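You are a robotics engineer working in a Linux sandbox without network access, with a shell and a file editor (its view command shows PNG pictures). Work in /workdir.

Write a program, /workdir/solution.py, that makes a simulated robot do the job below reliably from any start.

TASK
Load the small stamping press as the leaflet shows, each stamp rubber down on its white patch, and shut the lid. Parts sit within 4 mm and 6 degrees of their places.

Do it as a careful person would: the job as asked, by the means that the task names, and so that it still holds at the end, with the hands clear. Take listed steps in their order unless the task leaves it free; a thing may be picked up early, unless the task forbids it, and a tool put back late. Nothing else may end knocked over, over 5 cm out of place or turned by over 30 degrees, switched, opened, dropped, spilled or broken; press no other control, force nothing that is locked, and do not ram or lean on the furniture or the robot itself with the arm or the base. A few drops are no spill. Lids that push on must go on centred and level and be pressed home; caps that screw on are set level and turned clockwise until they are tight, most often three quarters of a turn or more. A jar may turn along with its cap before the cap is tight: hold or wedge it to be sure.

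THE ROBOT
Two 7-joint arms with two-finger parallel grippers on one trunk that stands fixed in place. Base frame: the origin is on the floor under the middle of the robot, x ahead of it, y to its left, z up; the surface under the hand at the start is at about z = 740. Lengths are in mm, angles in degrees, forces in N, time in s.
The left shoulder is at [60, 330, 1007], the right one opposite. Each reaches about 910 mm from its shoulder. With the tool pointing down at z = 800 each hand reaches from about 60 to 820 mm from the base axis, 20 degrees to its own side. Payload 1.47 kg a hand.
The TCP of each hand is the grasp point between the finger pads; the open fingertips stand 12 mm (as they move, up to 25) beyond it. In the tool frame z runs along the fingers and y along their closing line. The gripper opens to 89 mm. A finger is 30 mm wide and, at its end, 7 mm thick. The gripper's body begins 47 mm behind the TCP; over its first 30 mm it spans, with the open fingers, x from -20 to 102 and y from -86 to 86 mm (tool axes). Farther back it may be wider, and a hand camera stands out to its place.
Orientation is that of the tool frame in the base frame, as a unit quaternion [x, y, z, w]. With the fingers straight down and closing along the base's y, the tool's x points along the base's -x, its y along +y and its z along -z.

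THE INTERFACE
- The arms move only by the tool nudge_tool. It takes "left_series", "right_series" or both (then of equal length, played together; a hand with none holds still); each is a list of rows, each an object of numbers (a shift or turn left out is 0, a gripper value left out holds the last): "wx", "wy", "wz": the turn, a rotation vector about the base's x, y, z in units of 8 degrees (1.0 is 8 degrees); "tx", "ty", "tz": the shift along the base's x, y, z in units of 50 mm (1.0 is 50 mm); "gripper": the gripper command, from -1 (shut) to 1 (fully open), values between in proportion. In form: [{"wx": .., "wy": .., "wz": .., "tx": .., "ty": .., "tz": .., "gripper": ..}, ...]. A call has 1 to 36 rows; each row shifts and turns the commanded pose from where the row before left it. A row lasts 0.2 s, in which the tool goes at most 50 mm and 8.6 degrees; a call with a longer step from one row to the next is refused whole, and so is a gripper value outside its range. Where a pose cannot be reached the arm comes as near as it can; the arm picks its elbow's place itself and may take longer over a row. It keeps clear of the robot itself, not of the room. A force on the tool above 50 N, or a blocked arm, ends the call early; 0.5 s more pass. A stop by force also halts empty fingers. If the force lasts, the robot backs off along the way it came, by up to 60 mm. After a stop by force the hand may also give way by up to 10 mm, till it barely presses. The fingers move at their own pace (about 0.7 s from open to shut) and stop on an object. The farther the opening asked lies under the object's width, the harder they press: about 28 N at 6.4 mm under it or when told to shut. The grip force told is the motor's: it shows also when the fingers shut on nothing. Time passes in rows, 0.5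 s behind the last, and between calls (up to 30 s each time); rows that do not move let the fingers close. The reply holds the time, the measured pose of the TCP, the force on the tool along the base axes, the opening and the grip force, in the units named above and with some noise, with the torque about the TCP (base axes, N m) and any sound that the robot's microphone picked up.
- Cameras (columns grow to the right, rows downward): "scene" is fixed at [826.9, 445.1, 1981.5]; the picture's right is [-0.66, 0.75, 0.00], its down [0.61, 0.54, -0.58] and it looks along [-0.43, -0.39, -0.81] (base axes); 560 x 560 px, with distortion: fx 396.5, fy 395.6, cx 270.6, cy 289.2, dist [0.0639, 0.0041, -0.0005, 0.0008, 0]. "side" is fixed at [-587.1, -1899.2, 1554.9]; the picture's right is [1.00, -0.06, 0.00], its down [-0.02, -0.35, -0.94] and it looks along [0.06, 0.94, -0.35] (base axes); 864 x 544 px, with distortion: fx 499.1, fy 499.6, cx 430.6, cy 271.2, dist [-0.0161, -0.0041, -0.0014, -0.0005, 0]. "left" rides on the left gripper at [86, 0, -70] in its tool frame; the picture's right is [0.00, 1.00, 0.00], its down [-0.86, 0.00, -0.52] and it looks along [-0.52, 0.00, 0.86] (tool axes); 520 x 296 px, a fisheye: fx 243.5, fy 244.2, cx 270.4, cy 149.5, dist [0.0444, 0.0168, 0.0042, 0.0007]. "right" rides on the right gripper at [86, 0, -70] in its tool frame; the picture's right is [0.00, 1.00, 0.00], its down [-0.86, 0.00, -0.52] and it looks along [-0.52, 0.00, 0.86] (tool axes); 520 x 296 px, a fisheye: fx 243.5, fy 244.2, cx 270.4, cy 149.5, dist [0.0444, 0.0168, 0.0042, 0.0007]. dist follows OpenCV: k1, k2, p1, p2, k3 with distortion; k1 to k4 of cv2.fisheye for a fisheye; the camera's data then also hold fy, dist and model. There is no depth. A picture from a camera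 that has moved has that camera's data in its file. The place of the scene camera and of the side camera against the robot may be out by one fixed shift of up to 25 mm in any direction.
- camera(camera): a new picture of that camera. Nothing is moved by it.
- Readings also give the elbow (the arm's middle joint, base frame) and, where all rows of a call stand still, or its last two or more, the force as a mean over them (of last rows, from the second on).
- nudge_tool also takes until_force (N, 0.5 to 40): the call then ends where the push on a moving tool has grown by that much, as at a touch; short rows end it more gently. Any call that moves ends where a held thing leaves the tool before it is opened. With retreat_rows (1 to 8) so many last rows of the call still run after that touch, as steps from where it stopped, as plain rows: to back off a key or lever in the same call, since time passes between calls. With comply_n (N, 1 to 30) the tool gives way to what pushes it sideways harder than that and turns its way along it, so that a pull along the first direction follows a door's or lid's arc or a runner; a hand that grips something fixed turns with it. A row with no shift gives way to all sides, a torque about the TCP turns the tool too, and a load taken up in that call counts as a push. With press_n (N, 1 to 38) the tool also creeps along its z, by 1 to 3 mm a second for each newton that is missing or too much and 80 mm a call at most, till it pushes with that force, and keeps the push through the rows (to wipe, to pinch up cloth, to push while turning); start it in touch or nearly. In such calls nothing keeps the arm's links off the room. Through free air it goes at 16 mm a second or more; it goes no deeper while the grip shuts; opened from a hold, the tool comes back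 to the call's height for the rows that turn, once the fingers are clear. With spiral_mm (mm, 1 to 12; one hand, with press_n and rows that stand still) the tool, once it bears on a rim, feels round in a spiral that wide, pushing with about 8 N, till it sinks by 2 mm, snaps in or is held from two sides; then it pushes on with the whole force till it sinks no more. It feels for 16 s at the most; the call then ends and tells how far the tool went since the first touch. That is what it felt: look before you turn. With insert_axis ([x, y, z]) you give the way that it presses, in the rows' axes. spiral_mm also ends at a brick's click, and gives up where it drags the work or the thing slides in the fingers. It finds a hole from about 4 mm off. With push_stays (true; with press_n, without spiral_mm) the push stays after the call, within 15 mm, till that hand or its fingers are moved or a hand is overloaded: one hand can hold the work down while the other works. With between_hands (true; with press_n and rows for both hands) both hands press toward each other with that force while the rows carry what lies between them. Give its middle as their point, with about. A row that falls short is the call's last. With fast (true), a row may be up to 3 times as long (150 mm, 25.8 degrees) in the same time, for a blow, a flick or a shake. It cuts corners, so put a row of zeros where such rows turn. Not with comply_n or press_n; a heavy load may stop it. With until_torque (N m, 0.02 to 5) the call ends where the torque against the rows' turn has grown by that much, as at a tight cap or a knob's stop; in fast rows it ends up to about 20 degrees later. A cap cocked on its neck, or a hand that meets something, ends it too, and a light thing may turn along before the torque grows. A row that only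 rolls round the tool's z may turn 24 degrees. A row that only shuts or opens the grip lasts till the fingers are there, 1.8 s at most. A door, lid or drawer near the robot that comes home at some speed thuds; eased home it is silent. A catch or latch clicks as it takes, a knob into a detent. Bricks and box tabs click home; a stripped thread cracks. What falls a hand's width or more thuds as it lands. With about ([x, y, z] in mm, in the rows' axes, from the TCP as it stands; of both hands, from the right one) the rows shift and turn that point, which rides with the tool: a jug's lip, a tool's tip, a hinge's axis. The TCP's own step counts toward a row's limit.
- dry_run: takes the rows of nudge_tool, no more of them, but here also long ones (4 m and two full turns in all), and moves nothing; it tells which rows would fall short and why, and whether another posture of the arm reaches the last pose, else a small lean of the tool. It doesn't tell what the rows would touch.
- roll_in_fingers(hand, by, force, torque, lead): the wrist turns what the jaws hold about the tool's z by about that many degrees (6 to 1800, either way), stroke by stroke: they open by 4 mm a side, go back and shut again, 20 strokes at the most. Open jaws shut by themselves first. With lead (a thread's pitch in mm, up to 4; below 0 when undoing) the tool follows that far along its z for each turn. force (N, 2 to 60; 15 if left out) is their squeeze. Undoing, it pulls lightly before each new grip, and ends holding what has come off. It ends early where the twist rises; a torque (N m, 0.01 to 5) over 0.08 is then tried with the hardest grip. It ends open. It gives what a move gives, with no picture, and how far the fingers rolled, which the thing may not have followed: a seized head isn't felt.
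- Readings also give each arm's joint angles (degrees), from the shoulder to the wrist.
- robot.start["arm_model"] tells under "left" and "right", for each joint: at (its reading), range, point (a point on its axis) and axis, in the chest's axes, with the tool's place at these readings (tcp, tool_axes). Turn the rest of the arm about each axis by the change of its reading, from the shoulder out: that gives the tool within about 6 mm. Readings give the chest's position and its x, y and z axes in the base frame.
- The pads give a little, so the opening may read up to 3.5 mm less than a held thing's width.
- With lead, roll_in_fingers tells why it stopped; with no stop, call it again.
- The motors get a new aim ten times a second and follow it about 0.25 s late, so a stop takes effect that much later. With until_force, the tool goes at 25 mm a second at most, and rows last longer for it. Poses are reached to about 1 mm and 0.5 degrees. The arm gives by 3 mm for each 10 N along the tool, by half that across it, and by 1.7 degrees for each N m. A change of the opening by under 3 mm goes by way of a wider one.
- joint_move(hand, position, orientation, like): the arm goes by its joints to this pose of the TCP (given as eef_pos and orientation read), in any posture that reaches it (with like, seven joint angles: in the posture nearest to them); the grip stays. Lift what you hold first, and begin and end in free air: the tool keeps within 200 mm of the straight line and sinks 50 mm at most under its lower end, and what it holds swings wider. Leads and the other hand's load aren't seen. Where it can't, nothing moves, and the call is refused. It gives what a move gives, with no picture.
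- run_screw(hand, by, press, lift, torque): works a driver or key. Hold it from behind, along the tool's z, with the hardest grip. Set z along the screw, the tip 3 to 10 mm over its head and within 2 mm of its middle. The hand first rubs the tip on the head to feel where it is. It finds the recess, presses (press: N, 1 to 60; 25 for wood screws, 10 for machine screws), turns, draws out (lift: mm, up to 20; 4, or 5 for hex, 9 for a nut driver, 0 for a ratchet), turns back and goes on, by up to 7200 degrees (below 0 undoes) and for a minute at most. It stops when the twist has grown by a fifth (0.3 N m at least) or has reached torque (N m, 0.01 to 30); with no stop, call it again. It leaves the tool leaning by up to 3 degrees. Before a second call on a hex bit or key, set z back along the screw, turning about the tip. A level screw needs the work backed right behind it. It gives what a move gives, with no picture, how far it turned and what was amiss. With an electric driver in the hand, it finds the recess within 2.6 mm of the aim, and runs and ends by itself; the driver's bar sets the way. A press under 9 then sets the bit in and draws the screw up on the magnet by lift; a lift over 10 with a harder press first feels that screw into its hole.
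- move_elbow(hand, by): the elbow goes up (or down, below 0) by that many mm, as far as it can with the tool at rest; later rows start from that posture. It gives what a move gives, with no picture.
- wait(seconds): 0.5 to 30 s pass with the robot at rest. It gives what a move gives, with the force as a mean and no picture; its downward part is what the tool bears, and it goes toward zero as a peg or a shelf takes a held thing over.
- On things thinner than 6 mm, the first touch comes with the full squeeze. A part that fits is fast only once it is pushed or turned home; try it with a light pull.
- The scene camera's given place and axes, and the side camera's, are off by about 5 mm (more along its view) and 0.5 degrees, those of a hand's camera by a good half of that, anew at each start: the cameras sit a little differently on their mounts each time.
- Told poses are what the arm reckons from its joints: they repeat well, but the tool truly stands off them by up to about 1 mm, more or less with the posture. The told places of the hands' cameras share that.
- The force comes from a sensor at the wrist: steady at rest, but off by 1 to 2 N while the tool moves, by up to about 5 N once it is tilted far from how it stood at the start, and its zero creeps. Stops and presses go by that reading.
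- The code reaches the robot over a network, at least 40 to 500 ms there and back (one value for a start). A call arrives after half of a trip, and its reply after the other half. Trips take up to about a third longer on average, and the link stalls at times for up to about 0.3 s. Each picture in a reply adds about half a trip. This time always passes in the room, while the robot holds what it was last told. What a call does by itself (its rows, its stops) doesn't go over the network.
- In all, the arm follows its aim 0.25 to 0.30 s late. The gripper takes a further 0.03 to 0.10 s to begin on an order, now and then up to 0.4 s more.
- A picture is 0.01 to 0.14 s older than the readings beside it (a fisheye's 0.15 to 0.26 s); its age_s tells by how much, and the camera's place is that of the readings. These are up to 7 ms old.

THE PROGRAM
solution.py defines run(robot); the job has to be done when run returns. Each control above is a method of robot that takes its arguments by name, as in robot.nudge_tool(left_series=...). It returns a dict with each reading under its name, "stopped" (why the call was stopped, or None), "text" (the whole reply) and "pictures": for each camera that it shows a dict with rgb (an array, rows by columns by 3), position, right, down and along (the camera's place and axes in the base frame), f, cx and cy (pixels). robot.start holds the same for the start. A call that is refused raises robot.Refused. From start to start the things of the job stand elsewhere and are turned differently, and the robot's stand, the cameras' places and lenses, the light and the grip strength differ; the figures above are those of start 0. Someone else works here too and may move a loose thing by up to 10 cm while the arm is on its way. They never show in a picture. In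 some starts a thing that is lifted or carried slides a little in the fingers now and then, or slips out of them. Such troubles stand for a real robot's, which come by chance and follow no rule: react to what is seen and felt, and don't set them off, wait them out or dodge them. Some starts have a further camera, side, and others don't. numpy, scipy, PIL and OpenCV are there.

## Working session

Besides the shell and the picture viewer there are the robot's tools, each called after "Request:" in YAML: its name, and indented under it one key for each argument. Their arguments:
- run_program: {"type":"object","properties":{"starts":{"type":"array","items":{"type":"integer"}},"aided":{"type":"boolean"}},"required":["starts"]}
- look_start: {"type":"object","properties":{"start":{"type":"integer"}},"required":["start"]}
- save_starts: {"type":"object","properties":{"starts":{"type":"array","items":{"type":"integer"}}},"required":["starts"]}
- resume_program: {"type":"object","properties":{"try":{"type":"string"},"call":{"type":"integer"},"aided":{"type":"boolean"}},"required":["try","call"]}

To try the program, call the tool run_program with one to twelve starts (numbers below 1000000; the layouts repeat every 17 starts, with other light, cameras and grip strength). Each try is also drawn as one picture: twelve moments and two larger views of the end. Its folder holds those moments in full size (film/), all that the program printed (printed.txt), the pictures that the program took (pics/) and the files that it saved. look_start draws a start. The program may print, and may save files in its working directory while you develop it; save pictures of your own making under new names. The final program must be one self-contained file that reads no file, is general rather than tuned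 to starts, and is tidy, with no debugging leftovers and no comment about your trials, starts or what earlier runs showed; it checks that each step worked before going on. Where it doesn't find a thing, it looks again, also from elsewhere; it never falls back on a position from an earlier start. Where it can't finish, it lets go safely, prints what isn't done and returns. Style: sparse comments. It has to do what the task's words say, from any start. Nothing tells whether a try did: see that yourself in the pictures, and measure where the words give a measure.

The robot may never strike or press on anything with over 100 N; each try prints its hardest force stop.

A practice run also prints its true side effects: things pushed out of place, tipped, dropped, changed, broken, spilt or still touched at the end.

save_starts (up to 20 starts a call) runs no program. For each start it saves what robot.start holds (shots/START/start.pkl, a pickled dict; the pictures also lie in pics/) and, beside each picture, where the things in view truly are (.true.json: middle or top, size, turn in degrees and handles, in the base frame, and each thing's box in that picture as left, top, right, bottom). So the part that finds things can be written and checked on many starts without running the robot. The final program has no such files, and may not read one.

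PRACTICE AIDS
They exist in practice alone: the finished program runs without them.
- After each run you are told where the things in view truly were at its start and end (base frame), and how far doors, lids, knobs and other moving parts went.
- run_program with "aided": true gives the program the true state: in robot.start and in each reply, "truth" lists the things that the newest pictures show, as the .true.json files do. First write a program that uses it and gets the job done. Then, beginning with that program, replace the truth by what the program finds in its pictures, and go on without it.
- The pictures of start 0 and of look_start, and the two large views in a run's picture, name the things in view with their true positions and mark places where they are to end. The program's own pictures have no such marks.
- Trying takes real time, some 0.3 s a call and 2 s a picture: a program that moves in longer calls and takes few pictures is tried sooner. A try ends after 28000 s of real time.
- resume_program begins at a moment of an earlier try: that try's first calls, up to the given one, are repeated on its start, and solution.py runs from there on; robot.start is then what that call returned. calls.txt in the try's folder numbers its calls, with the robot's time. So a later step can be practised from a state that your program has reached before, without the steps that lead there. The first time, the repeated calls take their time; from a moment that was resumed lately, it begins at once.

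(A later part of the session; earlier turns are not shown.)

Request:
run_program:
  starts: [203,311,321,406,390,310,211,212,213,214,215,216]
  aided: true

```text
start 203: the program ran to its end; ended at 1160 s after 722 calls; force stops 0; side effects: none; picture: runs/054_start203/film.png
truly, at the start (base frame, mm): small stamping press middle [448.0, -65.0, 749.0], turned 74.0 degrees; daisy rubber stamp middle [695.0, 312.0, 752.0], turned 90.0 degrees; butterfly rubber stamp middle [695.0, 248.0, 752.0], turned 90.0 degrees; star rubber stamp middle [697.0, 184.0, 752.0], turned 90.0 degrees; leaf rubber stamp middle [628.0, 320.0, 752.0], turned 90.0 degrees; heart rubber stamp middle [628.0, 272.0, 752.0], turned 90.0 degrees; greeting rubber stamp middle [628.0, 198.0, 752.0], turned 90.0 degrees; teal magnet middle [594.0, 246.0, 752.0], turned -94.0 degrees; teal magnet middle [645.0, -36.0, 744.0], turned -112.0 degrees; teal magnet middle [540.0, 395.0, 744.0], turned -12.0 degrees; teal magnet middle [637.0, 136.0, 749.0], turned -156.0 degrees; lilac card panel middle [620.0, -346.0, 803.0], turned -95.0 degrees; magnetic grid sheet middle [616.0, -386.0, 820.0], turned -95.0 degrees; thick foam pad middle [613.0, -426.0, 820.0], turned 85.0 degrees; stamp board middle [610.0, 250.0, 744.0], turned -90.0 degrees; teal napkin middle [617.0, 512.0, 762.0], its own corners [[526.0, 575.0, 783.0], [540.0, 447.0, 744.0], [700.0, 453.0, 744.0], [675.0, 573.0, 744.0]], 29% lying open
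truly, at the end (base frame, mm): small stamping press middle [448.0, -65.0, 749.0], turned 75.0 degrees; daisy rubber stamp middle [413.0, -101.0, 754.0], turned -105.0 degrees; butterfly rubber stamp middle [413.0, -49.0, 754.0], turned -120.0 degrees; star rubber stamp middle [461.0, -59.0, 754.0], turned -105.0 degrees; leaf rubber stamp middle [466.0, -128.0, 754.0], turned -85.0 degrees; heart rubber stamp middle [474.0, -97.0, 754.0], turned -105.0 degrees; greeting rubber stamp middle [516.0, -104.0, 754.0], turned -105.0 degrees; teal magnet middle [368.0, -92.0, 753.0], turned -105.0 degrees; teal magnet middle [432.0, -17.0, 753.0], turned 165.0 degrees; teal magnet middle [382.0, -38.0, 753.0], turned 75.0 degrees; teal magnet middle [519.0, -41.0, 753.0], turned 165.0 degrees; lilac card panel middle [459.0, -90.0, 750.0], turned 75.0 degrees; magnetic grid sheet middle [446.0, -68.0, 749.0], turned 75.0 degrees; thick foam pad middle [447.0, -68.0, 746.0], turned 75.0 degrees; small press lid middle [446.0, -69.0, 761.0], turned to -0.2 degrees (shut 0.0, open 178.0); stamp board middle [610.0, 250.0, 744.0], turned -90.0 degrees
truly, parts that move: small press lid turns from 0 (shut) to 178 (open) degrees: 178 at the start, -0.2 to 178 on the way, -0.2 at the end
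The press is loaded and shut.
fo0.4 gr1.2 li0.9 te1.4 te2.2 te1.2 te0.8 st1.9 bu1.7 da0.6 gr0.9 le0.6 he1.9 lid[-0.2]

start 311: the program ran to its end; ended at 942 s after 515 calls; force stops 0; side effects: none; picture: runs/054_start311/film.png
truly, at the start (base frame, mm): small stamping press middle [678.0, -73.0, 749.0], turned -90.0 degrees; daisy rubber stamp middle [745.0, 262.0, 752.0], turned 90.0 degrees; butterfly rubber stamp middle [745.0, 198.0, 752.0], turned 90.0 degrees; star rubber stamp middle [746.0, 134.0, 752.0], turned 90.0 degrees; leaf rubber stamp middle [678.0, 270.0, 752.0], turned 90.0 degrees; heart rubber stamp middle [677.0, 222.0, 752.0], turned 90.0 degrees; greeting rubber stamp middle [678.0, 148.0, 752.0], turned 90.0 degrees; teal magnet middle [707.0, 355.0, 744.0], turned -148.0 degrees; teal magnet middle [523.0, 306.0, 744.0], turned -122.0 degrees; teal magnet middle [800.0, 170.0, 746.0], turned -96.0 degrees; teal magnet middle [552.0, 90.0, 751.0], turned 95.0 degrees; lilac card panel middle [639.0, -412.0, 803.0], turned -78.0 degrees; magnetic grid sheet middle [648.0, -451.0, 820.0], turned -78.0 degrees; thick foam pad middle [657.0, -490.0, 820.0], turned 102.0 degrees; stamp board middle [660.0, 200.0, 744.0], turned -90.0 degrees; small press lid middle [678.0, -262.0, 760.0], turned to 178.0 degrees (shut 0.0, open 178.0)
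truly, at the end (base frame, mm): small stamping press middle [677.0, -73.0, 749.0], turned -90.0 degrees; daisy rubber stamp middle [745.0, 262.0, 752.0], turned 90.0 degrees; butterfly rubber stamp middle [745.0, 198.0, 752.0], turned 90.0 degrees; star rubber stamp middle [746.0, 134.0, 752.0], turned 90.0 degrees; leaf rubber stamp middle [678.0, 270.0, 752.0], turned 90.0 degrees; heart rubber stamp middle [677.0, 222.0, 752.0], turned 90.0 degrees; greeting rubber stamp middle [678.0, 148.0, 752.0], turned 90.0 degrees; teal magnet middle [747.0, -25.0, 753.0], turned 90.0 degrees; teal magnet middle [746.0, -80.0, 753.0], turned 90.0 degrees; teal magnet middle [511.0, 245.0, 744.0], turned -93.0 degrees; teal magnet middle [705.0, -114.0, 753.0], turned 180.0 degrees; lilac card panel middle [659.0, -51.0, 750.0], turned -90.0 degrees; magnetic grid sheet middle [678.0, -69.0, 749.0], turned -90.0 degrees; thick foam pad middle [677.0, -69.0, 746.0], turned -90.0 degrees; stamp board middle [660.0, 200.0, 744.0], turned -90.0 degrees; small press lid middle [677.0, -262.0, 760.0], turned to 178.0 degrees (shut 0.0, open 178.0)
truly, parts that move: small press lid turns from 0 (shut) to 178 (open) degrees: 178 at the start, 44.9 to 178 on the way, 178 at the end
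Not done: magnets, stamps, shutting the lid (a magnet is not to be found).
fo0.5 gr1.1 li0.6 te1.3 te0.4 te1.0 te90.8 st231.8 bu280.4/y15 da294.9 gr216.4 le288.6/y-20 he274.9 lid[178.0] 410miss

start 321: the program ran to its end; ended at 1366 s after 757 calls; force stops 0; side effects: none; picture: runs/054_start321/film.png
truly, at the start (base frame, mm): small stamping press middle [562.0, -157.0, 749.0], turned 82.0 degrees; daisy rubber stamp middle [695.0, 262.0, 752.0], turned 90.0 degrees; butterfly rubber stamp middle [695.0, 198.0, 752.0], turned 90.0 degrees; star rubber stamp middle [696.0, 134.0, 752.0], turned 90.0 degrees; leaf rubber stamp middle [628.0, 270.0, 752.0], turned 90.0 degrees; heart rubber stamp middle [627.0, 222.0, 752.0], turned 90.0 degrees; greeting rubber stamp middle [628.0, 148.0, 752.0], turned 90.0 degrees; teal magnet middle [801.0, 213.0, 744.0], turned -4.0 degrees; teal magnet middle [538.0, 250.0, 752.0], turned -36.0 degrees; teal magnet middle [698.0, 320.0, 749.0], turned -60.0 degrees; teal magnet middle [467.0, 241.0, 746.0], turned -100.0 degrees; lilac card panel middle [596.0, -393.0, 803.0], turned -81.0 degrees; magnetic grid sheet middle [602.0, -433.0, 820.0], turned -81.0 degrees; thick foam pad middle [608.0, -472.0, 820.0], turned 99.0 degrees; stamp board middle [610.0, 200.0, 744.0], turned -90.0 degrees; small press lid middle [589.0, 31.0, 760.0], turned to 178.0 degrees (shut 0.0, open 178.0)
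truly, at the end (base frame, mm): small stamping press middle [562.0, -156.0, 749.0], turned 82.0 degrees; daisy rubber stamp middle [533.0, -194.0, 754.0], turned -98.0 degrees; butterfly rubber stamp middle [527.0, -143.0, 754.0], turned -114.0 degrees; star rubber stamp middle [576.0, -147.0, 754.0], turned -98.0 degrees; leaf rubber stamp middle [587.0, -217.0, 754.0], turned -78.0 degrees; heart rubber stamp middle [594.0, -182.0, 754.0], turned -98.0 degrees; greeting rubber stamp middle [635.0, -185.0, 754.0], turned -98.0 degrees; teal magnet middle [540.0, -110.0, 753.0], turned -8.0 degrees; teal magnet middle [487.0, -191.0, 753.0], turned -98.0 degrees; teal magnet middle [495.0, -139.0, 753.0], turned -98.0 degrees; teal magnet middle [630.0, -124.0, 753.0], turned 172.0 degrees; lilac card panel middle [577.0, -180.0, 750.0], turned 82.0 degrees; magnetic grid sheet middle [561.0, -160.0, 749.0], turned 82.0 degrees; thick foam pad middle [561.0, -160.0, 746.0], turned 82.0 degrees; small press lid middle [562.0, -161.0, 761.0], turned to -0.2 degrees (shut 0.0, open 178.0); press leaflet middle [860.0, -81.0, 873.0], turned -93.0 degrees
truly, parts that move: small press lid turns from 0 (shut) to 178 (open) degrees: 178 at the start, -0.3 to 178 on the way, -0.2 at the end
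The press is loaded and shut.
fo0.7 gr0.7 li0.3 te2.0 te0.6 te1.7 te0.5 st1.2 bu0.8 da2.0 gr1.3 le0.4 he1.8 lid[-0.2] 494miss

start 406: the program ran to its end; ended at 1257 s after 813 calls; force stops 0; side effects: none; picture: runs/054_start406/film.png
truly, at the start (base frame, mm): small stamping press middle [562.0, -157.0, 749.0], turned 82.0 degrees; daisy rubber stamp middle [695.0, 262.0, 752.0], turned 90.0 degrees; butterfly rubber stamp middle [695.0, 198.0, 752.0], turned 90.0 degrees; star rubber stamp middle [696.0, 134.0, 752.0], turned 90.0 degrees; leaf rubber stamp middle [628.0, 270.0, 752.0], turned 90.0 degrees; heart rubber stamp middle [627.0, 222.0, 752.0], turned 90.0 degrees; greeting rubber stamp middle [628.0, 148.0, 752.0], turned 90.0 degrees; teal magnet middle [801.0, 213.0, 744.0], turned -4.0 degrees; teal magnet middle [538.0, 250.0, 752.0], turned -36.0 degrees; teal magnet middle [698.0, 320.0, 749.0], turned -60.0 degrees; teal magnet middle [467.0, 241.0, 746.0], turned -100.0 degrees; lilac card panel middle [596.0, -393.0, 803.0], turned -81.0 degrees; magnetic grid sheet middle [602.0, -433.0, 820.0], turned -81.0 degrees; thick foam pad middle [608.0, -472.0, 820.0], turned 99.0 degrees; stamp board middle [610.0, 200.0, 744.0], turned -90.0 degrees; small press lid middle [589.0, 31.0, 760.0], turned to 178.0 degrees (shut 0.0, open 178.0)
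truly, at the end (base frame, mm): small stamping press middle [562.0, -157.0, 749.0], turned 82.0 degrees; daisy rubber stamp middle [533.0, -195.0, 754.0], turned -98.0 degrees; butterfly rubber stamp middle [527.0, -144.0, 754.0], turned -113.0 degrees; star rubber stamp middle [576.0, -149.0, 754.0], turned -98.0 degrees; leaf rubber stamp middle [586.0, -217.0, 754.0], turned -78.0 degrees; heart rubber stamp middle [594.0, -183.0, 754.0], turned -98.0 degrees; greeting rubber stamp middle [634.0, -186.0, 754.0], turned -98.0 degrees; teal magnet middle [542.0, -111.0, 753.0], turned -8.0 degrees; teal magnet middle [494.0, -141.0, 753.0], turned -98.0 degrees; teal magnet middle [487.0, -193.0, 753.0], turned -98.0 degrees; teal magnet middle [632.0, -125.0, 753.0], turned 172.0 degrees; lilac card panel middle [577.0, -180.0, 750.0], turned 82.0 degrees; magnetic grid sheet middle [561.0, -160.0, 749.0], turned 82.0 degrees; thick foam pad middle [561.0, -159.0, 746.0], turned 82.0 degrees; small press lid middle [561.0, -161.0, 761.0], turned to -0.2 degrees (shut 0.0, open 178.0); press leaflet middle [860.0, -81.0, 873.0], turned -93.0 degrees
truly, parts that move: small press lid turns from 0 (shut) to 178 (open) degrees: 178 at the start, -0.2 to 178 on the way, -0.2 at the end
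The press is loaded and shut.
fo1.5 gr0.7 li0.9 te1.0 te1.7 te1.2 te1.7 st0.3 bu0.8 da2.0 gr1.4 le1.7 he1.8 lid[-0.2] 382miss 1091miss

start 390: the program ran to its end; ended at 1254 s after 815 calls; force stops 0; side effects: none; picture: runs/054_start390/film.png
truly, at the start (base frame, mm): small stamping press middle [448.0, -65.0, 749.0], turned 74.0 degrees; daisy rubber stamp middle [695.0, 312.0, 752.0], turned 90.0 degrees; butterfly rubber stamp middle [695.0, 248.0, 752.0], turned 90.0 degrees; star rubber stamp middle [697.0, 184.0, 752.0], turned 90.0 degrees; leaf rubber stamp middle [628.0, 320.0, 752.0], turned 90.0 degrees; heart rubber stamp middle [628.0, 272.0, 752.0], turned 90.0 degrees; greeting rubber stamp middle [628.0, 198.0, 752.0], turned 90.0 degrees; teal magnet middle [594.0, 246.0, 752.0], turned -94.0 degrees; teal magnet middle [645.0, -36.0, 744.0], turned -112.0 degrees; teal magnet middle [540.0, 395.0, 744.0], turned -12.0 degrees; teal magnet middle [637.0, 136.0, 749.0], turned -156.0 degrees; lilac card panel middle [620.0, -346.0, 803.0], turned -95.0 degrees; magnetic grid sheet middle [616.0, -386.0, 820.0], turned -95.0 degrees; thick foam pad middle [613.0, -426.0, 820.0], turned 85.0 degrees; small press lid middle [499.0, 117.0, 760.0], turned to 178.0 degrees (shut 0.0, open 178.0); sheet holder middle [616.0, -386.0, 756.0], turned -95.0 degrees
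truly, at the end (base frame, mm): small stamping press middle [448.0, -65.0, 749.0], turned 75.0 degrees; daisy rubber stamp middle [414.0, -100.0, 754.0], turned -106.0 degrees; butterfly rubber stamp middle [415.0, -48.0, 754.0], turned -120.0 degrees; star rubber stamp middle [463.0, -60.0, 754.0], turned -105.0 degrees; leaf rubber stamp middle [466.0, -128.0, 754.0], turned -84.0 degrees; heart rubber stamp middle [476.0, -95.0, 754.0], turned -105.0 degrees; greeting rubber stamp middle [517.0, -103.0, 754.0], turned -105.0 degrees; teal magnet middle [384.0, -38.0, 753.0], turned -105.0 degrees; teal magnet middle [432.0, -17.0, 753.0], turned 165.0 degrees; teal magnet middle [369.0, -91.0, 753.0], turned 75.0 degrees; teal magnet middle [519.0, -41.0, 753.0], turned 165.0 degrees; lilac card panel middle [460.0, -90.0, 750.0], turned 75.0 degrees; magnetic grid sheet middle [447.0, -68.0, 749.0], turned 75.0 degrees; thick foam pad middle [447.0, -68.0, 746.0], turned 75.0 degrees; small press lid middle [447.0, -69.0, 761.0], turned to -0.2 degrees (shut 0.0, open 178.0); stamp board middle [610.0, 250.0, 744.0], turned -90.0 degrees
truly, parts that move: small press lid turns from 0 (shut) to 178 (open) degrees: 178 at the start, -0.2 to 178 on the way, -0.2 at the end
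The press is loaded and shut.
fo0.4 gr0.4 li0.4 te2.1 te2.1 te1.2 te0.7 st1.2 bu1.1 da1.0 gr0.5 le0.6 he0.9 lid[-0.2]

start 310: the program ran to its end; ended at 659 s after 388 calls; force stops 0; side effects: none; picture: runs/054_start310/film.png
truly, at the start (base frame, mm): small stamping press middle [579.0, -95.0, 749.0], turned 160.0 degrees; daisy rubber stamp middle [745.0, 262.0, 752.0], turned 90.0 degrees; butterfly rubber stamp middle [745.0, 198.0, 752.0], turned 90.0 degrees; star rubber stamp middle [746.0, 134.0, 752.0], turned 90.0 degrees; leaf rubber stamp middle [678.0, 270.0, 752.0], turned 90.0 degrees; heart rubber stamp middle [677.0, 222.0, 752.0], turned 90.0 degrees; greeting rubber stamp middle [678.0, 148.0, 752.0], turned 90.0 degrees; teal magnet middle [490.0, 216.0, 744.0], turned -36.0 degrees; teal magnet middle [818.0, 175.0, 744.0], turned -98.0 degrees; teal magnet middle [596.0, 347.0, 744.0], turned -79.0 degrees; teal magnet middle [520.0, 339.0, 744.0], turned -15.0 degrees; lilac card panel middle [698.0, -392.0, 803.0], turned -96.0 degrees; magnetic grid sheet middle [693.0, -432.0, 820.0], turned -96.0 degrees; thick foam pad middle [689.0, -472.0, 820.0], turned 84.0 degrees; sheet holder middle [693.0, -432.0, 756.0], turned -96.0 degrees; stamp board middle [660.0, 200.0, 744.0], turned -90.0 degrees
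truly, at the end (base frame, mm): small stamping press middle [579.0, -95.0, 749.0], turned 160.0 degrees; daisy rubber stamp middle [745.0, 257.0, 752.0], turned 89.0 degrees; butterfly rubber stamp middle [727.0, 183.0, 752.0], turned 111.0 degrees; star rubber stamp middle [744.0, 129.0, 752.0], turned 89.0 degrees; leaf rubber stamp middle [678.0, 266.0, 752.0], turned 89.0 degrees; heart rubber stamp middle [677.0, 218.0, 752.0], turned 89.0 degrees; greeting rubber stamp middle [670.0, 139.0, 752.0], turned 93.0 degrees; teal magnet middle [547.0, -157.0, 753.0], turned -20.0 degrees; teal magnet middle [886.0, 168.0, 744.0], turned -98.0 degrees; teal magnet middle [599.0, -176.0, 753.0], turned -19.0 degrees; teal magnet middle [530.0, -107.0, 753.0], turned 70.0 degrees; lilac card panel middle [605.0, -86.0, 750.0], turned 160.0 degrees; magnetic grid sheet middle [582.0, -97.0, 749.0], turned 160.0 degrees; thick foam pad middle [582.0, -97.0, 746.0], turned 160.0 degrees; stamp board middle [659.0, 196.0, 744.0], turned -91.0 degrees; teal napkin middle [667.0, 462.0, 762.0], its own corners [[576.0, 526.0, 783.0], [590.0, 397.0, 744.0], [749.0, 404.0, 744.0], [724.0, 523.0, 744.0]], 29% lying open
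truly, parts that move: small press lid turns from 0 (shut) to 178 (open) degrees: 178 at the start, 178 to 178 on the way, 178 at the end
Not done: magnets, stamps, shutting the lid (a magnet cannot be brought to its place).
fo0.9 gr0.9 li0.7 te1.4 te1.7 te1.1 te90.9 st269.1/y109 bu353.0/y146 da411.8/y109 gr175.2/y113 le349.9/y89 he295.6/y109 lid[] 470miss

start 211: the program ran to its end; ended at 1079 s after 689 calls; force stops 0; side effects: none; picture: runs/054_start211/film.png
truly, at the start (base frame, mm): small stamping press middle [608.0, -35.0, 749.0], turned 171.0 degrees; daisy rubber stamp middle [695.0, 412.0, 752.0], turned 90.0 degrees; butterfly rubber stamp middle [695.0, 348.0, 752.0], turned 90.0 degrees; star rubber stamp middle [696.0, 284.0, 752.0], turned 90.0 degrees; leaf rubber stamp middle [628.0, 420.0, 752.0], turned 90.0 degrees; heart rubber stamp middle [627.0, 372.0, 752.0], turned 90.0 degrees; greeting rubber stamp middle [628.0, 298.0, 752.0], turned 90.0 degrees; teal magnet middle [525.0, 260.0, 752.0], turned -170.0 degrees; teal magnet middle [384.0, 363.0, 744.0], turned -1.0 degrees; teal magnet middle [450.0, 225.0, 744.0], turned 91.0 degrees; teal magnet middle [452.0, 85.0, 744.0], turned 56.0 degrees; lilac card panel middle [598.0, -253.0, 803.0], turned -77.0 degrees; magnetic grid sheet middle [607.0, -292.0, 820.0], turned -77.0 degrees; thick foam pad middle [615.0, -331.0, 820.0], turned 103.0 degrees; small press lid middle [421.0, -5.0, 760.0], turned to 178.0 degrees (shut 0.0, open 178.0); sheet holder middle [607.0, -292.0, 756.0], turned -77.0 degrees
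truly, at the end (base frame, mm): small stamping press middle [608.0, -35.0, 749.0], turned 171.0 degrees; daisy rubber stamp middle [646.0, -65.0, 754.0], turned -9.0 degrees; butterfly rubber stamp middle [594.0, -70.0, 754.0], turned -24.0 degrees; star rubber stamp middle [599.0, -20.0, 754.0], turned -8.0 degrees; leaf rubber stamp middle [669.0, -10.0, 754.0], turned 11.0 degrees; heart rubber stamp middle [634.0, -4.0, 754.0], turned -8.0 degrees; greeting rubber stamp middle [638.0, 37.0, 754.0], turned -9.0 degrees; teal magnet middle [590.0, -102.0, 753.0], turned 172.0 degrees; teal magnet middle [643.0, -110.0, 753.0], turned -9.0 degrees; teal magnet middle [562.0, -56.0, 753.0], turned 81.0 degrees; teal magnet middle [576.0, 34.0, 753.0], turned 81.0 degrees; lilac card panel middle [632.0, -20.0, 750.0], turned 171.0 degrees; magnetic grid sheet middle [611.0, -36.0, 749.0], turned 171.0 degrees; thick foam pad middle [612.0, -35.0, 746.0], turned 171.0 degrees; small press lid middle [613.0, -35.0, 761.0], turned to -0.2 degrees (shut 0.0, open 178.0); press leaflet middle [860.0, 79.0, 873.0], turned -89.0 degrees
truly, parts that move: small press lid turns from 0 (shut) to 178 (open) degrees: 178 at the start, -0.3 to 178 on the way, -0.2 at the end
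The press is loaded and shut.
fo0.8 gr0.7 li0.4 te1.7 te0.4 te1.1 te0.7 st1.6 bu1.0 da1.3 gr0.8 le0.3 he1.4 lid[-0.2]

start 212: the program ran to its end; ended at 909 s after 571 calls; force stops 0; side effects: none; picture: runs/054_start212/film.png
truly, at the start (base frame, mm): small stamping press middle [524.0, -30.0, 749.0], turned 114.0 degrees; daisy rubber stamp middle [695.0, 362.0, 752.0], turned 90.0 degrees; butterfly rubber stamp middle [695.0, 298.0, 752.0], turned 90.0 degrees; star rubber stamp middle [696.0, 234.0, 752.0], turned 90.0 degrees; leaf rubber stamp middle [628.0, 370.0, 752.0], turned 90.0 degrees; heart rubber stamp middle [627.0, 322.0, 752.0], turned 90.0 degrees; greeting rubber stamp middle [628.0, 248.0, 752.0], turned 90.0 degrees; teal magnet middle [761.0, 440.0, 744.0], turned 138.0 degrees; teal magnet middle [723.0, 46.0, 744.0], turned -56.0 degrees; teal magnet middle [721.0, 110.0, 744.0], turned 83.0 degrees; teal magnet middle [678.0, 143.0, 744.0], turned 109.0 degrees; lilac card panel middle [578.0, -309.0, 803.0], turned -95.0 degrees; magnetic grid sheet middle [574.0, -349.0, 820.0], turned -95.0 degrees; thick foam pad middle [570.0, -389.0, 820.0], turned 85.0 degrees; sheet holder middle [574.0, -349.0, 756.0], turned -95.0 degrees; small press lid middle [446.0, 143.0, 760.0], turned to 178.0 degrees (shut 0.0, open 178.0)
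truly, at the end (base frame, mm): small stamping press middle [524.0, -30.0, 749.0], turned 114.0 degrees; daisy rubber stamp middle [519.0, -80.0, 754.0], turned -65.0 degrees; butterfly rubber stamp middle [486.0, -38.0, 754.0], turned -80.0 degrees; star rubber stamp middle [531.0, -17.0, 754.0], turned -65.0 degrees; leaf rubber stamp middle [578.0, -68.0, 754.0], turned -44.0 degrees; heart rubber stamp middle [564.0, -36.0, 754.0], turned -66.0 degrees; greeting rubber stamp middle [601.0, -17.0, 754.0], turned -65.0 degrees; teal magnet middle [564.0, 34.0, 753.0], turned -155.0 degrees; teal magnet middle [481.0, -4.0, 753.0], turned 24.0 degrees; teal magnet middle [480.0, -102.0, 753.0], turned 114.0 degrees; teal magnet middle [458.0, -53.0, 753.0], turned 115.0 degrees; lilac card panel middle [549.0, -43.0, 750.0], turned 114.0 degrees; magnetic grid sheet middle [524.0, -33.0, 749.0], turned 114.0 degrees; thick foam pad middle [524.0, -33.0, 746.0], turned 114.0 degrees; small press lid middle [526.0, -35.0, 761.0], turned to -0.2 degrees (shut 0.0, open 178.0); press leaflet middle [855.0, 15.0, 873.0], turned -90.0 degrees
truly, parts that move: small press lid turns from 0 (shut) to 178 (open) degrees: 178 at the start, -0.2 to 178 on the way, -0.2 at the end
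The press is loaded and shut.
fo1.4 gr1.4 li0.8 te0.7 te1.5 te1.6 te0.6 st1.4 bu0.8 da0.8 gr0.9 le0.4 he0.7 lid[-0.2]

start 213: the program ran to its end; ended at 999 s after 595 calls; force stops 0; side effects: none; picture: runs/054_start213/film.png
truly, at the start (base frame, mm): small stamping press middle [555.0, 65.0, 749.0], turned -73.0 degrees; daisy rubber stamp middle [745.0, 412.0, 752.0], turned 90.0 degrees; butterfly rubber stamp middle [745.0, 348.0, 752.0], turned 90.0 degrees; star rubber stamp middle [747.0, 284.0, 752.0], turned 90.0 degrees; leaf rubber stamp middle [678.0, 420.0, 752.0], turned 90.0 degrees; heart rubber stamp middle [678.0, 372.0, 752.0], turned 90.0 degrees; greeting rubber stamp middle [678.0, 298.0, 752.0], turned 90.0 degrees; teal magnet middle [444.0, 241.0, 744.0], turned -154.0 degrees; teal magnet middle [684.0, 503.0, 744.0], turned 54.0 degrees; teal magnet middle [831.0, 427.0, 744.0], turned 143.0 degrees; teal magnet middle [530.0, 455.0, 750.0], turned 128.0 degrees; lilac card panel middle [638.0, -250.0, 803.0], turned -89.0 degrees; magnetic grid sheet middle [639.0, -290.0, 820.0], turned 91.0 degrees; thick foam pad middle [640.0, -330.0, 820.0], turned 92.0 degrees; stamp board middle [660.0, 350.0, 744.0], turned -90.0 degrees; small press lid middle [611.0, -116.0, 760.0], turned to 178.0 degrees (shut 0.0, open 178.0)
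truly, at the end (base frame, mm): small stamping press middle [555.0, 65.0, 749.0], turned -73.0 degrees; daisy rubber stamp middle [565.0, 115.0, 754.0], turned 108.0 degrees; butterfly rubber stamp middle [592.0, 69.0, 754.0], turned 93.0 degrees; star rubber stamp middle [545.0, 52.0, 754.0], turned 108.0 degrees; leaf rubber stamp middle [506.0, 110.0, 754.0], turned 128.0 degrees; heart rubber stamp middle [515.0, 77.0, 754.0], turned 107.0 degrees; greeting rubber stamp middle [476.0, 62.0, 754.0], turned 107.0 degrees; teal magnet middle [506.0, 7.0, 753.0], turned -163.0 degrees; teal magnet middle [623.0, 78.0, 753.0], turned 107.0 degrees; teal magnet middle [607.0, 130.0, 753.0], turned 108.0 degrees; teal magnet middle [593.0, 34.0, 753.0], turned -163.0 degrees; lilac card panel middle [531.0, 81.0, 750.0], turned -73.0 degrees; magnetic grid sheet middle [554.0, 70.0, 749.0], turned -73.0 degrees; thick foam pad middle [554.0, 68.0, 746.0], turned -73.0 degrees; small press lid middle [553.0, 70.0, 761.0], turned to -0.2 degrees (shut 0.0, open 178.0); stamp board middle [660.0, 350.0, 744.0], turned -90.0 degrees
truly, parts that move: small press lid turns from 0 (shut) to 178 (open) degrees: 178 at the start, -0.2 to 178 on the way, -0.2 at the end
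The press is loaded and shut.
fo0.3 gr1.7 li0.9 te0.8 te0.4 te0.7 te1.2 st0.8 bu1.1 da1.5 gr1.2 le0.9 he1.0 lid[-0.2]

start 214: the program ran to its end; ended at 1330 s after 794 calls; force stops 0; side effects: none; picture: runs/054_start214/film.png
truly, at the start (base frame, mm): small stamping press middle [406.0, 0.0, 749.0], turned 79.0 degrees; daisy rubber stamp middle [695.0, 412.0, 752.0], turned 90.0 degrees; butterfly rubber stamp middle [695.0, 348.0, 752.0], turned 90.0 degrees; star rubber stamp middle [696.0, 284.0, 752.0], turned 90.0 degrees; leaf rubber stamp middle [628.0, 420.0, 752.0], turned 90.0 degrees; heart rubber stamp middle [627.0, 372.0, 752.0], turned 90.0 degrees; greeting rubber stamp middle [628.0, 298.0, 752.0], turned 90.0 degrees; teal magnet middle [446.0, 206.0, 744.0], turned -30.0 degrees; teal magnet middle [755.0, 360.0, 744.0], turned -135.0 degrees; teal magnet middle [460.0, 282.0, 744.0], turned -84.0 degrees; teal magnet middle [384.0, 310.0, 744.0], turned 97.0 degrees; lilac card panel middle [579.0, -231.0, 803.0], turned -114.0 degrees; magnetic grid sheet middle [562.0, -268.0, 820.0], turned -114.0 degrees; thick foam pad middle [546.0, -304.0, 820.0], turned 66.0 degrees; sheet holder middle [562.0, -268.0, 756.0], turned -114.0 degrees; small press lid middle [441.0, 187.0, 760.0], turned to 178.0 degrees (shut 0.0, open 178.0)
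truly, at the end (base frame, mm): small stamping press middle [405.0, 1.0, 749.0], turned 80.0 degrees; daisy rubber stamp middle [374.0, -38.0, 754.0], turned -99.0 degrees; butterfly rubber stamp middle [370.0, 14.0, 754.0], turned -115.0 degrees; star rubber stamp middle [419.0, 8.0, 754.0], turned -100.0 degrees; leaf rubber stamp middle [428.0, -61.0, 754.0], turned -79.0 degrees; heart rubber stamp middle [436.0, -27.0, 754.0], turned -100.0 degrees; greeting rubber stamp middle [477.0, -31.0, 754.0], turned -99.0 degrees; teal magnet middle [475.0, 31.0, 753.0], turned -10.0 degrees; teal magnet middle [329.0, -32.0, 753.0], turned -100.0 degrees; teal magnet middle [386.0, 47.0, 754.0], turned -9.0 degrees; teal magnet middle [339.0, 21.0, 753.0], turned 80.0 degrees; lilac card panel middle [419.0, -23.0, 750.0], turned 80.0 degrees; magnetic grid sheet middle [404.0, -2.0, 749.0], turned 80.0 degrees; thick foam pad middle [404.0, -3.0, 746.0], turned 80.0 degrees; small press lid middle [405.0, -4.0, 761.0], turned to -0.2 degrees (shut 0.0, open 178.0); sheet holder middle [562.0, -268.0, 756.0], turned -114.0 degrees
truly, parts that move: small press lid turns from 0 (shut) to 178 (open) degrees: 178 at the start, -0.2 to 178 on the way, -0.2 at the end
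The press is loaded and shut.
fo0.7 gr0.6 li0.3 te2.5 te1.5 te1.2/t5 te1.2 st0.7 bu1.1 da0.5 gr0.5 le1.2 he1.0 lid[-0.2] 464miss

start 215: the program ran to its end; ended at 1144 s after 743 calls; force stops 0; side effects: none; picture: runs/054_start215/film.png
truly, at the start (base frame, mm): small stamping press middle [587.0, -175.0, 749.0], turned 165.0 degrees; daisy rubber stamp middle [695.0, 312.0, 752.0], turned 90.0 degrees; butterfly rubber stamp middle [695.0, 248.0, 752.0], turned 90.0 degrees; star rubber stamp middle [696.0, 184.0, 752.0], turned 90.0 degrees; leaf rubber stamp middle [628.0, 320.0, 752.0], turned 90.0 degrees; heart rubber stamp middle [627.0, 272.0, 752.0], turned 90.0 degrees; greeting rubber stamp middle [628.0, 198.0, 752.0], turned 90.0 degrees; teal magnet middle [493.0, 320.0, 752.0], turned 131.0 degrees; teal magnet middle [452.0, 63.0, 744.0], turned 148.0 degrees; teal magnet middle [643.0, 127.0, 748.0], turned 57.0 degrees; teal magnet middle [766.0, 303.0, 744.0], turned -90.0 degrees; lilac card panel middle [616.0, -370.0, 803.0], turned -98.0 degrees; magnetic grid sheet middle [610.0, -410.0, 820.0], turned -98.0 degrees; thick foam pad middle [605.0, -449.0, 820.0], turned 82.0 degrees; small press lid middle [404.0, -126.0, 760.0], turned to 178.0 degrees (shut 0.0, open 178.0); sheet holder middle [610.0, -410.0, 756.0], turned -98.0 degrees
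truly, at the end (base frame, mm): small stamping press middle [587.0, -175.0, 749.0], turned 165.0 degrees; daisy rubber stamp middle [622.0, -210.0, 754.0], turned -15.0 degrees; butterfly rubber stamp middle [568.0, -209.0, 754.0], turned -30.0 degrees; star rubber stamp middle [580.0, -160.0, 754.0], turned -15.0 degrees; leaf rubber stamp middle [650.0, -157.0, 754.0], turned 6.0 degrees; heart rubber stamp middle [616.0, -148.0, 754.0], turned -15.0 degrees; greeting rubber stamp middle [624.0, -107.0, 754.0], turned -15.0 degrees; teal magnet middle [560.0, -240.0, 753.0], turned 165.0 degrees; teal magnet middle [563.0, -104.0, 753.0], turned 75.0 degrees; teal magnet middle [537.0, -192.0, 753.0], turned 75.0 degrees; teal magnet middle [613.0, -254.0, 753.0], turned -15.0 degrees; lilac card panel middle [612.0, -164.0, 750.0], turned 165.0 degrees; magnetic grid sheet middle [589.0, -177.0, 749.0], turned 165.0 degrees; thick foam pad middle [590.0, -177.0, 746.0], turned 165.0 degrees; small press lid middle [591.0, -177.0, 761.0], turned to -0.2 degrees (shut 0.0, open 178.0); sheet holder middle [610.0, -410.0, 756.0], turned -98.0 degrees
truly, parts that move: small press lid turns from 0 (shut) to 178 (open) degrees: 178 at the start, -0.3 to 178 on the way, -0.2 at the end
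The press is loaded and shut.
fo1.1 gr1.7 li0.8 te1.6 te1.6 te3.5 te1.0 st1.0 bu1.5 da0.4 gr1.9 le0.8 he1.7 lid[-0.2] 312slid 700lost 703miss 906lost 909miss

start 216: the program ran to its end; ended at 983 s after 647 calls; force stops 0; side effects: none; picture: runs/054_start216/film.png
truly, at the start (base frame, mm): small stamping press middle [604.0, -25.0, 749.0], turned 148.0 degrees; daisy rubber stamp middle [745.0, 362.0, 752.0], turned 90.0 degrees; butterfly rubber stamp middle [745.0, 298.0, 752.0], turned 90.0 degrees; star rubber stamp middle [747.0, 234.0, 752.0], turned 90.0 degrees; leaf rubber stamp middle [678.0, 370.0, 752.0], turned 90.0 degrees; heart rubber stamp middle [678.0, 322.0, 752.0], turned 90.0 degrees; greeting rubber stamp middle [678.0, 248.0, 752.0], turned 90.0 degrees; teal magnet middle [685.0, 167.0, 744.0], turned -113.0 degrees; teal magnet middle [825.0, 398.0, 744.0], turned 10.0 degrees; teal magnet middle [524.0, 368.0, 749.0], turned -140.0 degrees; teal magnet middle [395.0, 282.0, 744.0], turned -171.0 degrees; lilac card panel middle [666.0, -291.0, 803.0], turned -81.0 degrees; magnetic grid sheet middle [672.0, -331.0, 820.0], turned -81.0 degrees; thick foam pad middle [678.0, -370.0, 820.0], turned 99.0 degrees; small press lid middle [443.0, 76.0, 760.0], turned to 178.0 degrees (shut 0.0, open 178.0); stamp board middle [660.0, 300.0, 744.0], turned -90.0 degrees
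truly, at the end (base frame, mm): small stamping press middle [604.0, -24.0, 749.0], turned 148.0 degrees; daisy rubber stamp middle [627.0, -68.0, 754.0], turned -31.0 degrees; butterfly rubber stamp middle [576.0, -51.0, 754.0], turned -47.0 degrees; star rubber stamp middle [602.0, -8.0, 754.0], turned -31.0 degrees; leaf rubber stamp middle [669.0, -26.0, 754.0], turned -12.0 degrees; heart rubber stamp middle [641.0, -7.0, 754.0], turned -32.0 degrees; greeting rubber stamp middle [659.0, 29.0, 754.0], turned -31.0 degrees; teal magnet middle [605.0, -107.0, 753.0], turned -31.0 degrees; teal magnet middle [602.0, 51.0, 753.0], turned 58.0 degrees; teal magnet middle [554.0, -25.0, 753.0], turned -121.0 degrees; teal magnet middle [560.0, -79.0, 753.0], turned 149.0 degrees; lilac card panel middle [631.0, -20.0, 750.0], turned 148.0 degrees; magnetic grid sheet middle [606.0, -26.0, 749.0], turned 148.0 degrees; thick foam pad middle [607.0, -27.0, 746.0], turned 148.0 degrees; small press lid middle [608.0, -27.0, 761.0], turned to -0.2 degrees (shut 0.0, open 178.0); press leaflet middle [908.0, -41.0, 873.0], turned -88.0 degrees
truly, parts that move: small press lid turns from 0 (shut) to 178 (open) degrees: 178 at the start, -0.2 to 178 on the way, -0.2 at the end
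The press is loaded and shut.
fo1.1 gr1.0 li0.8 te2.7 te1.2 te0.6 te0.6 st0.6 bu1.6 da0.9 gr2.4 le1.3 he0.4 lid[-0.2] 282miss 507miss 521miss
```

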